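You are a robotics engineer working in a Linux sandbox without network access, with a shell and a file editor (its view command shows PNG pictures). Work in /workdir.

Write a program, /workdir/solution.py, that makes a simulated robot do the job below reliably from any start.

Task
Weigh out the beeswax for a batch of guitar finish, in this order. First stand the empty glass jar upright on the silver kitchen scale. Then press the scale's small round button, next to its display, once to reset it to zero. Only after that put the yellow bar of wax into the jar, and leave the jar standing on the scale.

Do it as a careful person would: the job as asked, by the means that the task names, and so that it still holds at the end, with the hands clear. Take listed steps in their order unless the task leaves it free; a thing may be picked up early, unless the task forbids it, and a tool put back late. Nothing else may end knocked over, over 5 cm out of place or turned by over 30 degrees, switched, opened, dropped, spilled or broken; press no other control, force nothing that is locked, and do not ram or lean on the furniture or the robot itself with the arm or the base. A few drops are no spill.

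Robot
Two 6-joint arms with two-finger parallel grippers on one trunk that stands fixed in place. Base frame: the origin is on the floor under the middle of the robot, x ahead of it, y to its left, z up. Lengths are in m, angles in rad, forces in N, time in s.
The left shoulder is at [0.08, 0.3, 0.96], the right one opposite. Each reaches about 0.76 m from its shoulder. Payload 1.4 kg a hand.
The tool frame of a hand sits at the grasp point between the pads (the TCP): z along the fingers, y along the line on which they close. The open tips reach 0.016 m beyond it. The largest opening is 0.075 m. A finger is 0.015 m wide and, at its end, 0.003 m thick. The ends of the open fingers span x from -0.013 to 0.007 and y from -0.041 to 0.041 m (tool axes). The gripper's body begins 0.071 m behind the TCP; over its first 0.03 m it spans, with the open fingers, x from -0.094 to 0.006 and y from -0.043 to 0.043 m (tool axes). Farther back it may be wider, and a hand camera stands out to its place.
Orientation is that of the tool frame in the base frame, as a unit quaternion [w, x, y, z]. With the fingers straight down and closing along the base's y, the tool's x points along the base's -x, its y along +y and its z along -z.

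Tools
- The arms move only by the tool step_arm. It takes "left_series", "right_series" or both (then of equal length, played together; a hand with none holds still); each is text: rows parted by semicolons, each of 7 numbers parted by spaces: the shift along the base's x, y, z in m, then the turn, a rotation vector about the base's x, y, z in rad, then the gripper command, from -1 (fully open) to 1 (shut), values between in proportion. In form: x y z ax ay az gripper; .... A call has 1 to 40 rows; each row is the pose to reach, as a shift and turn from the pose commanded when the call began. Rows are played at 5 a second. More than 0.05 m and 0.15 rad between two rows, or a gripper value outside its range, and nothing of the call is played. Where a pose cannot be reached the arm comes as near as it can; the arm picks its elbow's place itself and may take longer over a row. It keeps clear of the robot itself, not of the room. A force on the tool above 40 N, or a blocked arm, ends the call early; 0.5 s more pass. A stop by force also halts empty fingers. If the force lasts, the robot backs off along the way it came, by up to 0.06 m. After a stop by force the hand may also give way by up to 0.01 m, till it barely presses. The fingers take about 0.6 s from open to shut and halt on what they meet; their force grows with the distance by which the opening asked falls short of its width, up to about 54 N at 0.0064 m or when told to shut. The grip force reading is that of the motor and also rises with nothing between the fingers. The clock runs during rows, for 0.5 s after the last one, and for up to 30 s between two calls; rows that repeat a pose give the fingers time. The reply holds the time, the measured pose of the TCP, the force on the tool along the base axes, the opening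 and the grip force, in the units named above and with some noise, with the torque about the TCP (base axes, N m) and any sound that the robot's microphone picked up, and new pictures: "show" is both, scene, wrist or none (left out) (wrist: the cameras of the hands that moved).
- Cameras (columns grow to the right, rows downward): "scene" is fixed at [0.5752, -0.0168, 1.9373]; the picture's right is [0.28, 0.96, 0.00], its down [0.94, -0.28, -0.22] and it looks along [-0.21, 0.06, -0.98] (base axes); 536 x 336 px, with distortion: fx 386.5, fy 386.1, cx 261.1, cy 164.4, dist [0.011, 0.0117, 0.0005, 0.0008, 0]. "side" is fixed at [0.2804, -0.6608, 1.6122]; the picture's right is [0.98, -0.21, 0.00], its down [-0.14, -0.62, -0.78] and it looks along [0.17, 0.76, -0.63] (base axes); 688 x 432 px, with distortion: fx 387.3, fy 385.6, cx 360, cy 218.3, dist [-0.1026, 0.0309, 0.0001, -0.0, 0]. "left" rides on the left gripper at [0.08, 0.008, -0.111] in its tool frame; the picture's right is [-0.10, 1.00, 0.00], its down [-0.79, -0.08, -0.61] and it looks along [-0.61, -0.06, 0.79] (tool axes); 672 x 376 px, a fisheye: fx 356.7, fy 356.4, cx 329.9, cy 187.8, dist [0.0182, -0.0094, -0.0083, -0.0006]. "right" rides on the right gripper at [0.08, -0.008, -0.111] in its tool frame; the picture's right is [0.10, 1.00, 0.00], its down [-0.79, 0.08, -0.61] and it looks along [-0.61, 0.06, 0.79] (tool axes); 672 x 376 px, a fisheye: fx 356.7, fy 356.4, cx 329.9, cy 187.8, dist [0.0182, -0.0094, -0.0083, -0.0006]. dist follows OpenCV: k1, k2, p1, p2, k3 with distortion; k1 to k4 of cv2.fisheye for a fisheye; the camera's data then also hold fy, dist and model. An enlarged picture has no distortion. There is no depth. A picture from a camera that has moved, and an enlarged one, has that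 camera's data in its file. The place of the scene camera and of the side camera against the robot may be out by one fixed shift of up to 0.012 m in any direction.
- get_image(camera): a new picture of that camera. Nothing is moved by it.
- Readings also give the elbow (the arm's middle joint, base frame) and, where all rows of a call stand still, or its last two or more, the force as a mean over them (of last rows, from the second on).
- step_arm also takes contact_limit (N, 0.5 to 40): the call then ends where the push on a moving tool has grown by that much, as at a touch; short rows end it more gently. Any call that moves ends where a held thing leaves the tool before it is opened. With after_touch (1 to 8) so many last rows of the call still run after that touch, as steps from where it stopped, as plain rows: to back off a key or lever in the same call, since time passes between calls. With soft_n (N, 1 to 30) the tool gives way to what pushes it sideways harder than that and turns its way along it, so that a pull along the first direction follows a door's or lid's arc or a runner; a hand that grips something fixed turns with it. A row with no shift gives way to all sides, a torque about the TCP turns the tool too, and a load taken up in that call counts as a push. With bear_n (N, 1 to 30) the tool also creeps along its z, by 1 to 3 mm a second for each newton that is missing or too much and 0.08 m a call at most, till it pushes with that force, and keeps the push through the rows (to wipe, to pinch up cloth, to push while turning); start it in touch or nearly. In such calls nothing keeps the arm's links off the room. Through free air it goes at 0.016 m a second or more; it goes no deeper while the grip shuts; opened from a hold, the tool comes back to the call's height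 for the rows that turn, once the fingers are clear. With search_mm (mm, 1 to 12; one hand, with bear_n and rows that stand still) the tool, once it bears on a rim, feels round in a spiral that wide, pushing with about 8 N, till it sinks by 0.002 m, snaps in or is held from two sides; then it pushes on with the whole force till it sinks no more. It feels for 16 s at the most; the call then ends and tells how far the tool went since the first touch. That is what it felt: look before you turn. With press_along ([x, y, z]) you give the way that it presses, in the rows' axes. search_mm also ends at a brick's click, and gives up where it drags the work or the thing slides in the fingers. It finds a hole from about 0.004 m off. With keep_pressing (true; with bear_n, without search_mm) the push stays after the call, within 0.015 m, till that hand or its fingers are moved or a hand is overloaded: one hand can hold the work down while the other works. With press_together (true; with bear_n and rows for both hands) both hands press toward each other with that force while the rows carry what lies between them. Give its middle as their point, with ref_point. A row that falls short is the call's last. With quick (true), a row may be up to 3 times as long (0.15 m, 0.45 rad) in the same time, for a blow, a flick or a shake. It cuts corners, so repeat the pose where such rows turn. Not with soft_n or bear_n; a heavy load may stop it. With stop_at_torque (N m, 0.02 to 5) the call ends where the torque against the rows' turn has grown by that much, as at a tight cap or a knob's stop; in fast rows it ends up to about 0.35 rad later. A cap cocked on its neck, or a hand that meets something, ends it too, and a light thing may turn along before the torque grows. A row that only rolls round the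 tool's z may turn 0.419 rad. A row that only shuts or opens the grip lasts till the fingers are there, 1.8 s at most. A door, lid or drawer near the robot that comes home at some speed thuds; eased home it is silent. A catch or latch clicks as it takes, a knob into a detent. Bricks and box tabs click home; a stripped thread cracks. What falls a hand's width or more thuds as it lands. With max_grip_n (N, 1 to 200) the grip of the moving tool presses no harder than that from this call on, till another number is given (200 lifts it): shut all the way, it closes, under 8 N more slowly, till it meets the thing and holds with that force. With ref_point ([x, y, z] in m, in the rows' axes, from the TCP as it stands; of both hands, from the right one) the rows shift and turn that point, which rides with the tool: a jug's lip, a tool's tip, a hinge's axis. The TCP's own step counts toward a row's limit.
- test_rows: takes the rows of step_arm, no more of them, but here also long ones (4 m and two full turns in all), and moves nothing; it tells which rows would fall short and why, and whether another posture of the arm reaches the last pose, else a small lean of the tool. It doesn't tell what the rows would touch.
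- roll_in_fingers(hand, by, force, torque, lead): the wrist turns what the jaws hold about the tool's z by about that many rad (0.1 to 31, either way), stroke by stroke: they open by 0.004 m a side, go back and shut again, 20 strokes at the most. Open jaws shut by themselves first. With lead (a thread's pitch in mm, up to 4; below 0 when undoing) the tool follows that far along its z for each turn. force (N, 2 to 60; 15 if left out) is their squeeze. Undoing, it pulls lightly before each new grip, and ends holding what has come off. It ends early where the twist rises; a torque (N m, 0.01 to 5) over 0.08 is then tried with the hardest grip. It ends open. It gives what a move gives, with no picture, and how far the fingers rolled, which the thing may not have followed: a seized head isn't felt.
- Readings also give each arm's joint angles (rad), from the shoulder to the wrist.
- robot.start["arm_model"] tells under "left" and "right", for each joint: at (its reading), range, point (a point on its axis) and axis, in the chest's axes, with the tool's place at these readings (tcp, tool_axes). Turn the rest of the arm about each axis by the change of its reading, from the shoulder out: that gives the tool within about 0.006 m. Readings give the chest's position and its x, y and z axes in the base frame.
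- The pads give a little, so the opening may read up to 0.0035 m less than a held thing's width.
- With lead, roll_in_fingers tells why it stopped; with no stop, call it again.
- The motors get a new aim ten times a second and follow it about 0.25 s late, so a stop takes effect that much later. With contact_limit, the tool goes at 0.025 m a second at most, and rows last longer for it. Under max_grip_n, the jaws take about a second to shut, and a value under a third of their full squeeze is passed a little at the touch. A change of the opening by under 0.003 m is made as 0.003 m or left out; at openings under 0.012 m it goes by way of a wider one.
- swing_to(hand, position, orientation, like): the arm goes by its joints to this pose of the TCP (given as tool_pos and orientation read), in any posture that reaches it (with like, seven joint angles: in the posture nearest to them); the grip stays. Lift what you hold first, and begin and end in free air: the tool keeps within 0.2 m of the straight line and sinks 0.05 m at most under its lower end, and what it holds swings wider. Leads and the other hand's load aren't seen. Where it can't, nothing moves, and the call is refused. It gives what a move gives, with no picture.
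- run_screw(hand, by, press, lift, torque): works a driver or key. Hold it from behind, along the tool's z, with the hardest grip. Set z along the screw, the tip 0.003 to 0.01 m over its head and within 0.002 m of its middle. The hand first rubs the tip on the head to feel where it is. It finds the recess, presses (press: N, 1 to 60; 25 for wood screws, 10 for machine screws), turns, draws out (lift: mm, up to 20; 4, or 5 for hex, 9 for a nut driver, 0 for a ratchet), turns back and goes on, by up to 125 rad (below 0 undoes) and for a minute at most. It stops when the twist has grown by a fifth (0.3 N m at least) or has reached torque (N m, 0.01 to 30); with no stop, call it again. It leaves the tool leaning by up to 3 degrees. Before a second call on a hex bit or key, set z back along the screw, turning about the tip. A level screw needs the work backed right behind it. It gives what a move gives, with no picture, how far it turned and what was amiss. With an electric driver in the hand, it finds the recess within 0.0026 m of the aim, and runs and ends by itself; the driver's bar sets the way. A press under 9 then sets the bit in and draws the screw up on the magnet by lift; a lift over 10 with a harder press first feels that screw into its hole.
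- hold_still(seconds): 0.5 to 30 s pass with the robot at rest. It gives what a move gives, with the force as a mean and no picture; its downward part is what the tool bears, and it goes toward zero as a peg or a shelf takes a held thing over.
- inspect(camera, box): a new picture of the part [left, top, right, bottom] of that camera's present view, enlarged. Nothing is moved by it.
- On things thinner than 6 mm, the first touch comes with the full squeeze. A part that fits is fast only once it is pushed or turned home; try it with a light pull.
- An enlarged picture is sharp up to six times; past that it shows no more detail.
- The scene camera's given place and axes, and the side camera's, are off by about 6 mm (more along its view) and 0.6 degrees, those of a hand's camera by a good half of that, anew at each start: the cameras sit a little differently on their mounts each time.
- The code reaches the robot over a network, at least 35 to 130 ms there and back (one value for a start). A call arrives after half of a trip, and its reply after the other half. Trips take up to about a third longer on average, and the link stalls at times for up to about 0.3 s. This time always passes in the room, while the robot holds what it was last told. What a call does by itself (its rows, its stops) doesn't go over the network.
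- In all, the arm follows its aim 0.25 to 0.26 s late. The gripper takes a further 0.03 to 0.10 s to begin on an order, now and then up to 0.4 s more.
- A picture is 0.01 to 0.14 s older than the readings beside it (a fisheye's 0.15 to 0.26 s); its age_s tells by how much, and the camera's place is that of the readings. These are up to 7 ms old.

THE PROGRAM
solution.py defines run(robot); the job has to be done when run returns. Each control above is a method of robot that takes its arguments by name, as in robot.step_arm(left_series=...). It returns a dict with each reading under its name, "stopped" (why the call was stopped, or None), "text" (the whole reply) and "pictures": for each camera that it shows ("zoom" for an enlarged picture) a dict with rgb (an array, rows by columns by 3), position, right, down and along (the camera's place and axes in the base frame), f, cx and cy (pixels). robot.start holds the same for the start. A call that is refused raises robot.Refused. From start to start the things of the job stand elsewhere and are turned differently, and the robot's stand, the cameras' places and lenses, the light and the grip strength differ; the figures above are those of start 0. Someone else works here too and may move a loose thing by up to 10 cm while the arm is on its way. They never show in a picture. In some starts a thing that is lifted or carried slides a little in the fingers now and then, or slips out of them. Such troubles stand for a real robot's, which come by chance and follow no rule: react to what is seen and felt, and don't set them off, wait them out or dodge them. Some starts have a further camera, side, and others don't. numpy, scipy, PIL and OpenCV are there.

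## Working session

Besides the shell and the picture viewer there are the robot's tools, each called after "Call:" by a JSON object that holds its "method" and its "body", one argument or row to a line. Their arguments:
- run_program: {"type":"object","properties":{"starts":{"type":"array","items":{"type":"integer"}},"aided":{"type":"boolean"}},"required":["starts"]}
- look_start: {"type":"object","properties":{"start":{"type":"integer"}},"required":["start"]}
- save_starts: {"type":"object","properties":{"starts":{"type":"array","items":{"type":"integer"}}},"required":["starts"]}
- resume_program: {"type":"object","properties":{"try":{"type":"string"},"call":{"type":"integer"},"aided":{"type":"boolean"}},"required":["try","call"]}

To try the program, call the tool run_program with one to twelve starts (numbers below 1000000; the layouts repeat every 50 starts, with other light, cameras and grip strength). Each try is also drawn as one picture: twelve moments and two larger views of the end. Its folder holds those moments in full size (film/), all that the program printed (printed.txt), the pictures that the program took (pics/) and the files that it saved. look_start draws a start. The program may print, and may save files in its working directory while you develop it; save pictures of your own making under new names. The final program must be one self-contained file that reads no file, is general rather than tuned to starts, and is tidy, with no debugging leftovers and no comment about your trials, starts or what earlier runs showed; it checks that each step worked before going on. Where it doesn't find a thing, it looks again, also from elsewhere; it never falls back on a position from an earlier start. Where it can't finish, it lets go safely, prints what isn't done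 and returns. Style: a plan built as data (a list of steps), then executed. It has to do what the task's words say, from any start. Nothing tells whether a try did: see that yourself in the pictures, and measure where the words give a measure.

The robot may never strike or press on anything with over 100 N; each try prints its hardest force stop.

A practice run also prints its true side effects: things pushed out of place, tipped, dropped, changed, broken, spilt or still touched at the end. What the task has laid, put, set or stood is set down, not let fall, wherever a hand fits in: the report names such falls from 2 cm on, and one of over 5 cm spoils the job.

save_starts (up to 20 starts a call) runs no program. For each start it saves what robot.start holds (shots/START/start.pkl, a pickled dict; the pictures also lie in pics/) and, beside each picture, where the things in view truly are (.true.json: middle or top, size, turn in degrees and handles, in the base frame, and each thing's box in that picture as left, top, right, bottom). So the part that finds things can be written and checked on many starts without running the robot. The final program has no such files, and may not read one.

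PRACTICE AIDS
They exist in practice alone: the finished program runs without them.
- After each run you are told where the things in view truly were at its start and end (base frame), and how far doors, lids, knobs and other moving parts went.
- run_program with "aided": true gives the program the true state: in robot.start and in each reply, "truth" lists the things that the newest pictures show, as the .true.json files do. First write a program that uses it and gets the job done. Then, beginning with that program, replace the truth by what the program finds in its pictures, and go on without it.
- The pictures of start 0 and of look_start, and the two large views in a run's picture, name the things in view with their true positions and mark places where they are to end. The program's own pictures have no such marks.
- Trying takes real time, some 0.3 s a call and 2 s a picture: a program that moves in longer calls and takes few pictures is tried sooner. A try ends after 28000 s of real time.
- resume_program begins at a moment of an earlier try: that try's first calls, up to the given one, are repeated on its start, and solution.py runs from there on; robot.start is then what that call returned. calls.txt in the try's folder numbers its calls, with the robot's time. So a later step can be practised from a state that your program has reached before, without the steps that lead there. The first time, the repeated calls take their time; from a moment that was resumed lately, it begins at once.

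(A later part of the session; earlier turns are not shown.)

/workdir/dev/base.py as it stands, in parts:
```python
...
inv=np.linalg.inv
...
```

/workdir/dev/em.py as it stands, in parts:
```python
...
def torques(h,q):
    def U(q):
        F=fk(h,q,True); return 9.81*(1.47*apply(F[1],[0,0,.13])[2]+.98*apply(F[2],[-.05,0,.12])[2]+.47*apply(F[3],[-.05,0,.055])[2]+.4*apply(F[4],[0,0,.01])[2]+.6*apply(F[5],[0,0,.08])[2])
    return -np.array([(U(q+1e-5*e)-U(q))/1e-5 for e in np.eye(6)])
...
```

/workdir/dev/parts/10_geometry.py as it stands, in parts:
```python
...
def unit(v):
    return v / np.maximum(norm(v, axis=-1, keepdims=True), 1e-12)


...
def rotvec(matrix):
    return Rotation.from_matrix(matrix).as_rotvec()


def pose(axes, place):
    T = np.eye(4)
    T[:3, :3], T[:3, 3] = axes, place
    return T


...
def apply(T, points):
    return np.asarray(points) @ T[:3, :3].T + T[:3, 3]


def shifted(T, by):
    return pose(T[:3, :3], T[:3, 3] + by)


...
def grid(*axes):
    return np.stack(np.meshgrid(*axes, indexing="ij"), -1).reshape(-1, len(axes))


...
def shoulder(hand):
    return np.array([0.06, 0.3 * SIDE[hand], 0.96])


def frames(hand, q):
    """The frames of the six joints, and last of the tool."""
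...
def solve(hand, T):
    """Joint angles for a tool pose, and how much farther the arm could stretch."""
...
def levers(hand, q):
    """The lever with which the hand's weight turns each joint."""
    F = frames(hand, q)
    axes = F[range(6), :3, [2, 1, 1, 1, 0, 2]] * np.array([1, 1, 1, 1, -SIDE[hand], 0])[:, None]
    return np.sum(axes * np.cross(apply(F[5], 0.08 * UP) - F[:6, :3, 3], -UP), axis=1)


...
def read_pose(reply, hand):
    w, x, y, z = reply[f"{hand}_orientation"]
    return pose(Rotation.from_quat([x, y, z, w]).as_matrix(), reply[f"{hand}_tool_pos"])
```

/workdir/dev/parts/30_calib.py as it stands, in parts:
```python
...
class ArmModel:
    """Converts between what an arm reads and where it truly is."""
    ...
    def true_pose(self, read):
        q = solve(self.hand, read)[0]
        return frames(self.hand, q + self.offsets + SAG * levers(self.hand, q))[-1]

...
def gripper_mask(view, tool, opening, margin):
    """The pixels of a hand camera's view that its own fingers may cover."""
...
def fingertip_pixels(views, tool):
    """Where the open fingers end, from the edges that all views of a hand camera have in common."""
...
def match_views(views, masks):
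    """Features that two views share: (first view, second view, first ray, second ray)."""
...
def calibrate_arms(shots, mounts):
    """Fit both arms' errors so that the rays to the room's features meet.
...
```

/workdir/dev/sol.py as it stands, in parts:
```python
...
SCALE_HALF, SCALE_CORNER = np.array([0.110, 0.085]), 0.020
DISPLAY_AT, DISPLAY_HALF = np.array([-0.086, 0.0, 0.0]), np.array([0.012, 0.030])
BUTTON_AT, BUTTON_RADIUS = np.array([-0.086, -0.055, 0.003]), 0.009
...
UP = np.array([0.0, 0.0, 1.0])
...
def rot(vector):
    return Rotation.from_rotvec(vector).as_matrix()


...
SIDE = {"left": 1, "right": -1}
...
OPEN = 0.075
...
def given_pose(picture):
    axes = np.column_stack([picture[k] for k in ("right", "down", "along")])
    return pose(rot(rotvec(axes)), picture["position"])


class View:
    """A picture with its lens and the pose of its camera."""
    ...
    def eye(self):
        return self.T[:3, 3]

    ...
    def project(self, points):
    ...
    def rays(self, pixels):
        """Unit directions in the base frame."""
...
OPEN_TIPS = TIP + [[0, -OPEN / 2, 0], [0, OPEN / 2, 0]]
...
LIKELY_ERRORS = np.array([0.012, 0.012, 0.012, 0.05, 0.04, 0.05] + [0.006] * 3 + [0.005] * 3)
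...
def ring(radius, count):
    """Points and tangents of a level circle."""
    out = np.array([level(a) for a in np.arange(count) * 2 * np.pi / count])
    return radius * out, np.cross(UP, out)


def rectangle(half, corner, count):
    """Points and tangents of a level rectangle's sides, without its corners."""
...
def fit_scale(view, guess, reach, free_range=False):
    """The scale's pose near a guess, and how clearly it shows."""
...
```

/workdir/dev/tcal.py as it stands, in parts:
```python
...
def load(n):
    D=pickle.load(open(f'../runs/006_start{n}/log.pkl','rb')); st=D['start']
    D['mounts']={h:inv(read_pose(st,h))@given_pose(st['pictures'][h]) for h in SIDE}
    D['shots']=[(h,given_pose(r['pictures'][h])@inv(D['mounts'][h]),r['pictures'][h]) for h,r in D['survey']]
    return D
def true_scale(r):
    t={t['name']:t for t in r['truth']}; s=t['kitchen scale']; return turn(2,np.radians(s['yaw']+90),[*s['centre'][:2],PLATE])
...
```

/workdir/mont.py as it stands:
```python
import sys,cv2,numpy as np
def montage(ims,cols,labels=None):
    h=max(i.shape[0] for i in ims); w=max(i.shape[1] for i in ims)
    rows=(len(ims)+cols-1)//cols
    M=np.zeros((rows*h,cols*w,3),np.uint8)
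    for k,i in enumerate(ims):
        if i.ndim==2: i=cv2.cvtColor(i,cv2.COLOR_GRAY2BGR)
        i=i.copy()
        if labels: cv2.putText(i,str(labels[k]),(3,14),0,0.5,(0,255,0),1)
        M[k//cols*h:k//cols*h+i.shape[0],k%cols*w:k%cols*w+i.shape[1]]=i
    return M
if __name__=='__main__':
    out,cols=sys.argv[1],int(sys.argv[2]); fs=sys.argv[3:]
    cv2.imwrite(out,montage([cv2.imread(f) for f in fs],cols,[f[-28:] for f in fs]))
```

```bash
cd /workdir/dev; cat > glob1.py <<'E'
from tcal import *
out={}
for tag,n in [('005',4),('005',6),('005',13),('005',21)]+[('006',n) for n in N]:
    if tag=='006':
        D=load(n); S=true_scale(D['start']); sv=[(c,p) for c,k,r,p in D['views'] if c in SIDE and k=='scale']
        D['shots']+=[(c,given_pose(p)@inv(D['mounts'][c]),p) for c,k,r,p in D['views'] if c in SIDE and k.endswith('_all')]
    else:
        zs,o=pickle.load(open(f'../runs/005_start{n}/log.pkl','rb')); st=pickle.load(open(f'../shots/{n}/start.pkl','rb')); S=true_scale(o[0][2]); D={}
        D['mounts']={h:inv(read_pose(st,h))@given_pose(st['pictures'][h]) for h in SIDE}
        D['shots']=[(h,given_pose(r['pictures'][h])@inv(D['mounts'][h]),r['pictures'][h]) for h,T,r in o]; sv=[(h,p) for h,_,p in D['shots']]
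    xs=[]; sol.note=lambda k,*a: xs.append(a[-1])
    A=calibrate_arms(D['shots'],D['mounts']); shots,mounts=D['shots'],D['mounts']
    views=[View(p,np.eye(4)) for _,_,p in shots]; own={h:[v for v,s in zip(views,shots) if s[0]==h] for h in SIDE}
    masks={h:gripper_mask(own[h][0],inv(mounts[h]),OPEN,.005) for h in SIDE}; tips={h:fingertip_pixels(own[h],inv(mounts[h])) for h in SIDE}
    M=match_views(views,[masks[s[0]] for s in shots]); k=np.random.permutation(len(M[0]))[:4000]; M=[m[k] for m in M]
    obs=[]
    for h,p in sv:
        rd=given_pose(p)@inv(mounts[h]); v=View(p,A[h].true_pose(rd)@A[h].mount); 
        if (v.project(apply(S,grid([-.1,.1],[-.08,.08],[0])))<0).any(): continue
        best=None
        for dz in (0,.01):
            v.T=shifted(A[h].true_pose(rd)@A[h].mount,dz*UP); T,q=fit_scale(v,S,.021,True)
            if best is None or q>best[1]: best=(inv(v.T)@T,q)
        if best[1]>.48: obs.append((h,rd,best[0],'dist' not in p))
    print(tag,n,len(obs),{h:np.round(1000*mounts[h][:3,3],1) for h in SIDE},{h:np.degrees(rotvec(mounts[h][:3,:3])).round(2).tolist() for h in SIDE})
    views[0].rgb=None; views[0]._slopes={}
    out[n]=dict(shots=[s[:2] for s in shots],mounts=mounts,tips=tips,M=M,obs=obs,S=S,x=xs[-1],view=views[0])
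pickle.dump(out,open('glob.pkl','wb'))
E
python3 glob1.py
cat > glob2.py <<'E'
from tcal import *
from em import torques
np.set_printoptions(precision=2)
G=pickle.load(open('glob.pkl','rb'))
for d in G.values():
    d['q']=[(h,solve(h,T)[0]) for h,T in d['shots']+[o[:2] for o in d['obs']]]; d['tau']=[torques(h,q) for h,q in d['q']]; d['lev']=[levers(h,q) for h,q in d['q']]
def res(d,x,g,parts=False):
    e=dict(zip(SIDE,x.reshape(2,-1)*LIKELY_ERRORS)); A={h:ArmModel(h,d['mounts'][h],e[h]) for h in SIDE}
    T=np.array([shifted(frames(h,q+A[h].offsets+np.r_[0,g[3:7],0]*(l*.03 if LEV else t*.003)+np.r_[0,g[9:12],0,0]*.003)[-1],[g[8]*.003,0,g[7]*.003])@A[h].mount for (h,q),t,l in zip(d['q'],d['tau'],d['lev'])])
    i,j,ra,rb=d['M']; a=np.einsum("nij,nj->ni",T[i,:3,:3],ra); b=np.einsum("nij,nj->ni",T[j,:3,:3],rb); base=unit(T[j,:3,3]-T[i,:3,3]); pa,pb=np.cross(base,a),np.cross(base,b)
    gaps=np.sum(pa*b,1)/np.sqrt(np.sum(pa**2+pb**2,1))*357
    tp=OPEN_TIPS+.005*np.array([[g[0],-g[1],g[2]],[g[0],g[1],g[2]]])
    off=np.ravel([d['view'].project(apply(inv(A[h].mount),tp))-d['tips'][h] for h in SIDE])
    so=np.array([(t@o[2])[:3,3]-d['S'][:3,3] for t,o in zip(T[len(d['shots']):],d['obs'])]).reshape(-1,3)*1000
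    if parts: return gaps,off,so
    rb=lambda r:np.sign(r)*np.sqrt(np.log1p(r*r))
    return np.r_[rb(gaps/.8),3*off,rb(so.ravel()/2)*2,x]
for LEV,free in ((0,range(7)),(0,range(12)),(1,[0,1,2,3,4,5,6,9,10,11])):
    g=np.zeros(12); X={n:d['x'].copy() for n,d in G.items()}; free=list(free)
    for it in range(7):
        H=np.eye(len(free))*.3; gr=g[free]*.3; keep={}; cost=0
        for n,d in G.items():
            r=res(d,X[n],g); J=np.column_stack([(res(d,X[n]+1e-4*e,g)-r)/1e-4 for e in np.eye(24)]); K=np.column_stack([(res(d,X[n],g+1e-4*e)-r)/1e-4 for e in np.eye(12)[free]])
            P=inv(J.T@J); W=K.T@J; H+=K.T@K-W@P@W.T; gr+=K.T@r-W@P@J.T@r; keep[n]=(P,W,J.T@r); cost+=r@r
        dg=-np.linalg.solve(H,gr); g[free]+=dg
        for n,(P,W,b) in keep.items(): X[n]-=P@(b+W.T@dg)
    print(LEV,'cost',cost,'tip',g[:3]*5,'sag',g[3:7]*(30 if LEV else 3),'base z,x',g[7:9]*3,'mean off',g[9:]*3,'sd',np.sqrt(np.diag(inv(H))))
    for n,d in G.items():
        gaps,off,so=res(d,X[n],g,True)
        if len(so) and (LEV or n in(4,6,0)): print('   ',n,'%.3f'%np.median(abs(gaps)),'%.2f'%abs(off).max(),so.mean(0),so.std(0))
    E=np.vstack([x.reshape(2,-1) for x in X.values()])*LIKELY_ERRORS*1000; print(E.mean(0),E.std(0))
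E
python3 glob2.py
```

```text
005 4 28 {'left': array([  80.8,    8. , -112.5]), 'right': array([  80.4,   -8.4, -110.1])} {'left': [-28.37, -31.4, 91.84], 'right': [-30.45, -27.76, 81.11]}
005 6 20 {'left': array([  80.9,    8.1, -112.5]), 'right': array([  80.4,   -8.5, -110.1])} {'left': [-28.33, -31.42, 91.66], 'right': [-30.56, -27.76, 81.08]}
005 13 9 {'left': array([  81.2,    7.8, -112.2]), 'right': array([  80.7,   -8.4, -109.8])} {'left': [-28.56, -31.43, 91.85], 'right': [-30.58, -27.73, 81.13]}
005 21 25 {'left': array([  80.7,    8.2, -112.4]), 'right': array([  80.4,   -8.4, -110.4])} {'left': [-28.31, -31.31, 91.72], 'right': [-30.53, -27.72, 81.0]}
006 0 2 {'left': array([  80.5,    7.5, -112.2]), 'right': array([  80.7,   -8.6, -110. ])} {'left': [-28.5, -31.35, 91.79], 'right': [-30.64, -27.81, 81.1]}
006 2 2 {'left': array([  80.8,    7.7, -112.3]), 'right': array([  80.5,   -8.8, -110.1])} {'left': [-28.32, -31.4, 91.76], 'right': [-30.48, -27.77, 81.0]}
006 3 2 {'left': array([  80.8,    7.9, -112.6]), 'right': array([  80.8,   -8.5, -110.2])} {'left': [-28.28, -31.42, 91.83], 'right': [-30.53, -27.84, 81.09]}
006 7 2 {'left': array([  80.4,    7.5, -112.6]), 'right': array([  80.3,   -8.6, -110.1])} {'left': [-28.43, -31.36, 91.84], 'right': [-30.59, -27.82, 81.07]}
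006 8 2 {'left': array([  80.6,    7.8, -112.5]), 'right': array([  80.3,   -8.7, -110.6])} {'left': [-28.56, -31.37, 91.77], 'right': [-30.72, -27.64, 81.09]}
006 9 2 {'left': array([  80.8,    8. , -112.4]), 'right': array([  80.2,   -8.6, -110.3])} {'left': [-28.46, -31.41, 91.82], 'right': [-30.46, -27.73, 81.08]}
006 10 2 {'left': array([  80.7,    7.9, -112.5]), 'right': array([  80.4,   -8.8, -110.2])} {'left': [-28.41, -31.53, 91.74], 'right': [-30.57, -27.8, 81.11]}
006 15 2 {'left': array([  80.9,    7.8, -112.4]), 'right': array([  80.7,   -8.6, -110. ])} {'left': [-28.46, -31.42, 91.71], 'right': [-30.59, -27.82, 81.07]}Traceback (most recent call last):
  File "/workdir/dev/glob2.py", line 23, in <module>
    r=res(d,X[n],g); J=np.column_stack([(res(d,X[n]+1e-4*e,g)-r)/1e-4 for e in np.eye(24)]); K=np.column_stack([(res(d,X[n],g+1e-4*e)-r)/1e-4 for e in np.eye(12)[free]])
  File "/workdir/dev/glob2.py", line 8, in res
    e=dict(zip(SIDE,x.reshape(2,-1)*LIKELY_ERRORS)); A={h:ArmModel(h,d['mounts'][h],e[h]) for h in SIDE}
                    ~~~~~~~~~^^^^^^
ValueError: cannot reshape array of size 1 into shape (2,newaxis)
```

```bash
cd /workdir/dev; sed -i "s/sol.note=lambda k,\*a: xs.append(a\[-1\])/sol.note=lambda k,*a: k=='calibration' and xs.append(a[-1])/; /print(tag,n/d" glob1.py; python3 glob1.py; python3 glob2.py
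```

```text
0 cost 44693.79054209944 tip [-5.91  3.11  3.18] sag [0.67 0.84 3.34 6.34] base z,x [0. 0.] mean off [0. 0. 0.] sd [0.13 0.07 0.22 0.   0.02 0.06 0.11]
    4 0.415 1.42 [-4.76 -2.56 -0.41] [2.94 3.76 1.55]
    6 0.432 0.97 [ 1.52  5.55 -0.15] [1.99 2.4  1.42]
    0 0.351 0.17 [-0.35  1.94 -7.9 ] [0.44 0.38 0.87]
[  0.69   4.31 -11.43  21.25  -1.67   2.05  -0.16  -1.27  -0.5   -0.69   0.22  -3.27] [16.05  5.95  8.85 25.35 27.11 39.59  3.87  4.51  1.95  4.21  2.42  3.14]
0 cost 44518.29405512908 tip [-5.54  3.11  3.99] sag [0.7  0.78 3.65 7.68] base z,x [4.1  1.81] mean off [  1.39  -5.46 -13.58] sd [0.13 0.07 0.22 0.   0.03 0.07 0.12 0.11 0.08 0.75 0.84 1.61]
    4 0.417 1.39 [-2.9  -3.11  0.07] [2.53 3.69 1.54]
    6 0.439 1.03 [3.47 2.74 0.16] [3.17 2.3  1.32]
    0 0.353 0.23 [ 0.79  2.2  -3.94] [0.26 0.72 0.83]
[ 0.45  1.62  0.29 30.19 -1.73  2.11 -0.15 -1.42 -0.44 -0.29  0.22 -2.48] [15.74  6.03  6.52 24.69 27.13 39.59  3.88  4.42  2.    4.22  2.42  3.15]
1 cost 44687.23648796756 tip [-5.87  3.08  3.01] sag [19.85 11.3   6.91 43.12] base z,x [0. 0.] mean off [  1.18 -12.35 -11.54] sd [0.13 0.07 0.22 0.01 0.05 0.08 0.07 0.75 0.82 1.61]
    4 0.421 1.42 [-4.6  -2.56 -0.34] [2.92 3.79 1.54]
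    6 0.435 1.00 [ 1.59  5.31 -0.1 ] [2.04 2.44 1.4 ]
    13 0.401 0.24 [ -0.61 -17.89  -1.  ] [2.16 3.9  2.19]
    21 0.390 0.30 [ 0.59  1.32 -0.69] [2.32 3.06 1.82]
    0 0.349 0.16 [-0.54  2.2  -7.21] [0.25 0.51 0.8 ]
    2 0.367 0.38 [-4.06 -4.27 -0.8 ] [0.64 3.98 0.43]
    3 0.374 0.23 [-4.15 -4.29 -2.55] [3.94 2.99 2.04]
    7 0.436 0.29 [-4.46  6.25 -0.7 ] [0.13 2.14 0.31]
    8 0.326 0.25 [-5.09  1.46 -3.56] [3.37 3.28 1.32]
    9 0.358 0.27 [-5.02 -1.84 -9.23] [2.35 3.53 1.5 ]
    10 0.380 0.16 [-5.1  -9.63 -0.69] [0.2  2.82 0.53]
    15 0.330 0.23 [-2.51  4.76 -5.08] [0.78 3.02 1.1 ]
[ 0.67  1.58 -1.09 37.57 -1.67  2.09 -0.16 -1.28 -0.52 -0.71  0.21 -3.34] [15.95  5.93  8.15 25.21 27.13 39.58  3.86  4.51  1.94  4.21  2.41  3.14]
```

```bash
cd /workdir/dev; cat > glob3.py <<'E'
from tcal import *
from em import torques
np.set_printoptions(precision=2)
G=pickle.load(open('glob.pkl','rb'))
for n,d in G.items():
    v=d['view']; i,j,ra,rb=d['M']; pa_,pb_=v.project(ra),v.project(rb); f0,c0,k0=v.focal.copy(),v.centre.copy(),v.dist.copy()
    Q=[(h,solve(h,T)[0]) for h,T in d['shots']+[o[:2] for o in d['obs']]]; tau=[torques(h,q) for h,q in Q]
    def res(x,parts=False):
        e=dict(zip(SIDE,x[:24].reshape(2,-1)*LIKELY_ERRORS)); A={h:ArmModel(h,d['mounts'][h],e[h]) for h in SIDE}
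        T=np.array([frames(h,q+A[h].offsets+np.r_[0,x[28:32],0]*t*.003)[-1]@A[h].mount for (h,q),t in zip(Q,tau)])
        v.focal=f0*(1+.01*x[24]); v.centre=c0+x[25:27]*2; v.dist=k0+[.01*x[27],0,0,0]; ra,rb=v.rays(pa_),v.rays(pb_)
        a=np.einsum("nij,nj->ni",T[i,:3,:3],ra); b=np.einsum("nij,nj->ni",T[j,:3,:3],rb); base=unit(T[j,:3,3]-T[i,:3,3]); pa,pb=np.cross(base,a),np.cross(base,b)
        gaps=np.sum(pa*b,1)/np.sqrt(np.sum(pa**2+pb**2,1))*357
        if parts: return gaps,np.array([(t@o[2])[:3,3]-d['S'][:3,3] for t,o in zip(T[len(d['shots']):],d['obs'])]).reshape(-1,3)*1000
        return np.r_[np.sign(gaps)*np.sqrt(np.log1p((gaps/.8)**2)),x]
    x=least_squares(res,np.r_[d['x'],np.zeros(8)],max_nfev=20).x; gaps,so=res(x,True); L=np.array([o[0]=='left' for o in d['obs']])
    print(n,'%.3f'%np.median(abs(gaps)),'f%',x[24:25],'c',x[25:27]*2,'k',x[27:28],'sag',x[28:]*3,'L',so[L].mean(0),so[L].std(0),'R',so[~L].mean(0),so[~L].std(0))
E
python3 glob3.py
cat > v4.py <<'E'
from tcal import *
sys.path.insert(0,'..')
from mont import montage
ims=[]
for n in (8,):
    D=load(n); A=pickle.load(open(f'cal{n}.pkl','rb')); S=true_scale(D['start'])
    for cam,k,r,p in D['views']:
        if k=='scale':
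            v=View(p,A[cam].true_pose(given_pose(p)@inv(D['mounts'][cam]))@A[cam].mount if cam in SIDE else given_pose(p))
            T,q=fit_scale(v,S,.03,True); im=cv2.resize(v.rgb[...,::-1],None,fx=1.5,fy=1.5,interpolation=cv2.INTER_CUBIC)
            for P in (rectangle(SCALE_HALF,.02,12)[0],rectangle(SCALE_HALF,.02,12)[0]-.005*UP,rectangle(DISPLAY_HALF,0,3)[0]+DISPLAY_AT,ring(.009,8)[0]+BUTTON_AT):
                for u,w in (v.project(apply(T,P))+.5)*1.5-.5: cv2.circle(im,(int(u*16),int(w*16)),12,(255,0,0),-1,cv2.LINE_AA,4)
            ims.append(im[:650])
cv2.imwrite('../view/a.png',montage(ims[2:],2))
E
python3 v4.py
```

```text
4 0.363 f% [-0.16] c [-1.19 -1.51] k [-0.01] sag [0.55 0.45 1.15 3.63] L [ -8.75 -14.66  -2.05] [1.74 2.18 2.02] R [-5.81 -7.39 -3.92] [2.64 2.74 1.37]
6 0.398 f% [0.07] c [-0.87 -1.46] k [-0.1] sag [0.69 0.38 1.96 9.62] L [ 3.02 11.7  -6.65] [1.21 1.95 1.2 ] R [ 2.53 15.07 -5.46] [1.54 1.99 1.45]
13 0.379 f% [0.2] c [0.36 0.15] k [-0.13] sag [ 0.65  1.1   4.38 14.46] L [  1.37 -21.73  -6.71] [0.82 1.43 1.03] R [ -0.4  -16.58  -6.01] [2.26 3.17 2.39]
21 0.364 f% [0.11] c [-0.92  0.19] k [-0.06] sag [ 0.86  1.16  2.61 11.21] L [ 0.93  0.84 -6.34] [2.04 2.11 1.14] R [ 4.26  5.86 -8.05] [2.39 3.32 2.29]
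0 0.327 f% [-0.48] c [-1.76  0.18] k [0.33] sag [ 0.64 -0.02  4.41  0.22] L [  0.31  -1.04 -10.16] [0. 0. 0.] R [  3.17   4.68 -11.12] [0. 0. 0.]
2 0.335 f% [-0.41] c [-1.74  0.36] k [0.23] sag [0.69 1.87 0.07 4.13] L [-4.7  -9.71 -4.02] [0. 0. 0.] R [-2.6  -0.25 -4.68] [0. 0. 0.]
3 0.346 f% [-0.43] c [-1.48  0.08] k [0.31] sag [ 0.6  -0.38  4.99 -1.35] L [ -1.67 -17.14  -7.54] [0. 0. 0.] R [-2.61 -8.52 -8.4 ] [0. 0. 0.]
7 0.410 f% [-0.72] c [-1.66 -1.07] k [0.32] sag [ 0.69  0.24  2.03 -0.19] L [-2.84  5.58 -8.92] [0. 0. 0.] R [-0.21  8.69 -8.32] [0. 0. 0.]
8 0.306 f% [-0.3] c [-0.73  1.37] k [0.19] sag [0.66 0.35 4.34 2.82] L [ 0.58 -5.84 -5.53] [0. 0. 0.] R [-3.53  5.48 -4.03] [0. 0. 0.]
9 0.346 f% [-0.53] c [-1.5  -0.36] k [0.22] sag [0.74 1.3  0.59 3.02] L [ -2.71 -10.54 -14.62] [0. 0. 0.] R [ -4.76   0.23 -11.7 ] [0. 0. 0.]
10 0.347 f% [-0.75] c [-2.52 -0.7 ] k [0.4] sag [ 0.78  1.06 -0.06  4.55] L [ -5.79 -16.76  -6.04] [0. 0. 0.] R [-2.09 -7.06 -5.35] [0. 0. 0.]
15 0.305 f% [-0.53] c [-0.77  0.12] k [0.29] sag [0.73 0.2  3.99 3.15] L [ 0.38  0.2  -9.15] [0. 0. 0.] R [  2.1   10.66 -11.53] [0. 0. 0.]
```

View /workdir/view/a.png

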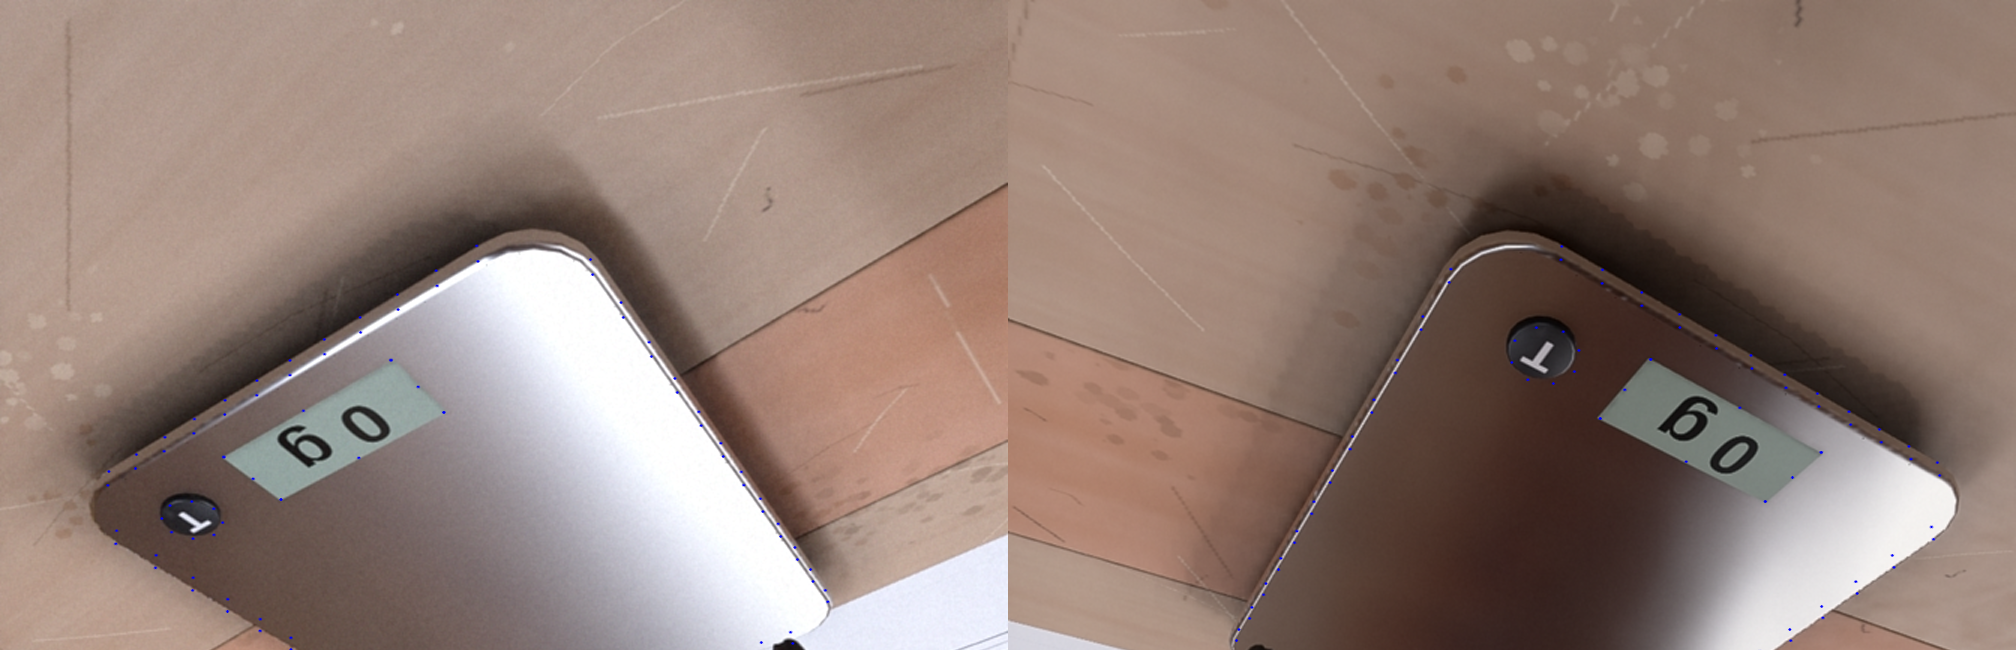

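```bash
cd /workdir/dev; cat > em2.py <<'E'
from tcal import *
from em import torques
G=pickle.load(open('glob.pkl','rb')); ALL=[]
for n in (4,6,13,21):
    d=G[n]; R,C,X,cnt,pc=pickle.load(open(f'ba{n}.pkl','rb')); S=d['S']
    idx=[int(np.argmin([norm(o[1]-s[1]) for s in d['shots']])) for o in d['obs']]
    P=np.array([R[i]@o[2][:3,3] for i,o in zip(idx,d['obs'])]); ax=np.array([R[i]@o[2][:3,0] for i,o in zip(idx,d['obs'])]).mean(0)
    f=least_squares(lambda x:((1+x[3])*C[idx]+P-x[:3]).ravel()*1000,[*S[:3,3],0],loss='cauchy',f_scale=2); s=1+f.x[3]; o=f.x[:3]
    Y=X[pc>=4]*s-o; Y=Y[(abs(Y[:,2]+.018)<.03)&(norm(Y,axis=1)<.6)]; best=(0,)
    for _ in range(5000):
        p=Y[np.random.choice(len(Y),3)]; nn=unit(np.cross(p[1]-p[0],p[2]-p[0])); k=abs((Y-p[0])@nn)<.0012
        if abs(nn[2])>.9 and k.sum()>best[0]: best=(k.sum(),k)
    Z=Y[best[1]]; nn=np.linalg.svd(Z-Z.mean(0))[2][2]; nn*=np.sign(nn[2]); ax=unit(ax-nn*(ax@nn)); W=S[:3,:3]@np.array([ax,np.cross(nn,ax),nn])
    print(n,'scale',s,'res',f.fun.std(),'plane pts',best[0],Z.std(0)*1000,'table below plate',Z.mean(0)@nn)
    Rw=W@R; Cw=(C*s-o)@W.T+S[:3,3]
    for h in SIDE:
        I=[i for i,x in enumerate(d['shots']) if x[0]==h and cnt[i]>70]; Q=[solve(h,d['shots'][i][1])[0] for i in I]; tau=[torques(h,q) for q in Q]
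        for name,w in (('off',0),('+base',1)):
            def res(x):
                A=ArmModel(h,d['mounts'][h],x[:12]); B=pose(np.eye(3),shoulder(h))@pose(rot(w*x[12:15]*[1,1,0]),w*x[15:18])@pose(np.eye(3),-shoulder(h))
                T=np.array([B@frames(h,q+x[:6]+np.array([0,.7,.7,4,8,0])*1e-3*t)[-1]@A.mount for q,t in zip(Q,tau)])
                return np.r_[np.degrees(rotvec(Rw[I]@T[:,:3,:3].transpose(0,2,1))).ravel()*10,(Cw[I]-T[:,:3,3]).ravel()*1000,x[6:9]/.006]
            f=least_squares(res,np.zeros(18)); k=3*len(I); print('   ',h,name,'%.2f %.2f'%(f.fun[:k].std()/10,f.fun[k:2*k].std()),'off',f.x[:6]*1000,'mount',f.x[6:12]*1000,'base',f.x[12:]*1000*w)
        A=ArmModel(h,d['mounts'][h],f.x[:12]); e=np.array([(pose(Rw[i],Cw[i])@inv(A.mount)-d['shots'][i][1])[:3,3] for i in I])*1000; print('       tcp err',e.mean(0),e.std(0))
E
python3 em2.py
```

```text
4 scale 1.0256351260143048 res 1.9924677901673409 plane pts 38 [152.09 165.54   4.3 ] table below plate -0.0051623595802476946
    left off 0.66 5.16 off [   4.46  -97.47  171.19 -119.52    2.49   -3.74] mount [  1.19 -17.4   -0.01   6.57   3.62  -4.02] base [0. 0. 0. 0. 0. 0.]
    left +base 0.09 1.11 off [  5.06   5.2    6.95  -0.27 -14.58  10.04] mount [ 1.89 -7.89 -0.    1.63  3.14 -0.73] base [  -9.6   -72.01 2996.53   -1.35    9.25  -32.13]
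       tcp err [-14.31   7.14 -15.3 ] [2.03 1.44 3.14]
    right off 0.49 3.62 off [  5.46 -63.23 122.3  -52.65  35.03  64.35] mount [  3.94 -21.04  -0.01   9.24   6.31   0.9 ] base [0. 0. 0. 0. 0. 0.]
    right +base 0.09 0.93 off [-7.94  6.23  4.28 49.11  6.14 67.94] mount [ 1.98 -1.85 -0.    4.94  5.4  -0.03] base [    -4.6     -74.86 -13006.98      6.27      0.38    -29.43]
       tcp err [-12.44  -4.45 -16.7 ] [4.13 2.35 3.01]
6 scale 1.0349110577228677 res 1.5693090420340374 plane pts 41 [121.55 182.14   7.64] table below plate -0.0033773791037999636
    left off 0.52 3.49 off [ 13.31 -41.46  67.3  -25.15  35.55 -21.77] mount [-8.99 -9.37 -0.01  1.68 -3.77  7.07] base [0. 0. 0. 0. 0. 0.]
    left +base 0.08 1.65 off [ -4.23   7.15  11.71  18.34   1.57 -16.35] mount [-3.64 -4.7  -0.   -0.23 -0.2   5.94] base [  12.81  -53.57 2997.93   -0.41   -0.24  -14.06]
       tcp err [-10.7    2.21 -11.02] [2.68 1.55 2.47]
    right off 0.42 5.36 off [  17.66 -109.81  160.07 -142.6    20.24  -33.51] mount [ -4.28 -17.38  -0.01  13.15   3.38 -13.42] base [0. 0. 0. 0. 0. 0.]
    right +base 0.10 1.51 off [  2.29  21.85   2.9  -65.97  -1.28 -35.71] mount [-6.98 -3.02 -0.    6.75  5.27 -3.82] base [   7.47  -65.25 1005.67  -20.22   -8.33  -17.61]
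       tcp err [-15.77  -3.17  -0.12] [2.95 4.67 4.26]
13 scale 1.0263211531194558 res 2.645026075329811 plane pts 36 [156.2  134.47   7.59] table below plate -0.00602879642931531
    left off 0.65 6.32 off [  29.89 -132.62  235.99 -209.02   29.39   32.26] mount [-12.04 -13.9   -0.    -2.06  -5.78  -8.47] base [0. 0. 0. 0. 0. 0.]
    left +base 0.09 0.99 off [ -5.62   8.97  17.33 -68.05  -8.53  18.83] mount [-4.56 -0.04 -0.   -7.27 -4.77  6.16] base [  -17.29   -79.85 -2993.02   -19.37     2.95   -29.01]
       tcp err [-20.36  -0.9   -5.42] [2.53 3.96 5.29]
    right off 0.66 4.28 off [  3.48 -49.43  80.08 -12.48  12.98 -16.1 ] mount [ 18.7  -21.44   0.    10.54   4.39   4.68] base [0. 0. 0. 0. 0. 0.]
    right +base 0.07 1.29 off [ -1.42  16.2   -3.91  52.19 -29.65  11.45] mount [ 4.82 -3.96 -0.    7.13  1.68 -1.2 ] base [  -26.55   -83.65 -9006.48     9.44    -9.1    -26.01]
       tcp err [-12.14  -5.06 -15.99] [3.42 3.64 6.31]
21 scale 1.0241957122516048 res 2.1074794118983418 plane pts 36 [164.27 174.7    8.37] table below plate -0.002515466723696139
    left off 0.57 4.75 off [  7.34 -58.52 112.37 -71.2    6.05 -12.15] mount [-1.14 -7.6  -0.    4.87  3.31 -7.68] base [0. 0. 0. 0. 0. 0.]
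    left +base 0.09 1.14 off [ -5.31  10.42   9.27   0.53 -30.51  -1.  ] mount [ 1.75  2.53 -0.    1.48  4.25 -0.95] base [   14.03   -59.77 -6997.36    -3.56     7.39   -15.38]
       tcp err [-13.71   3.21  -8.69] [2.13 1.3  4.72]
    right off 0.47 4.07 off [   5.28 -100.83  164.48 -125.44   -0.32   -3.52] mount [  8.83 -18.68   0.01   5.99   3.61  -3.76] base [0. 0. 0. 0. 0. 0.]
    right +base 0.08 1.06 off [ -9.65   2.65  12.78 -29.54 -17.7   -8.31] mount [ 4.53 -4.31 -0.    0.8   2.1   0.44] base [   12.96   -60.83 -6996.95    -9.35    -1.42   -24.32]
       tcp err [-13.66  -2.43  -6.81] [1.41 2.26 4.19]
```

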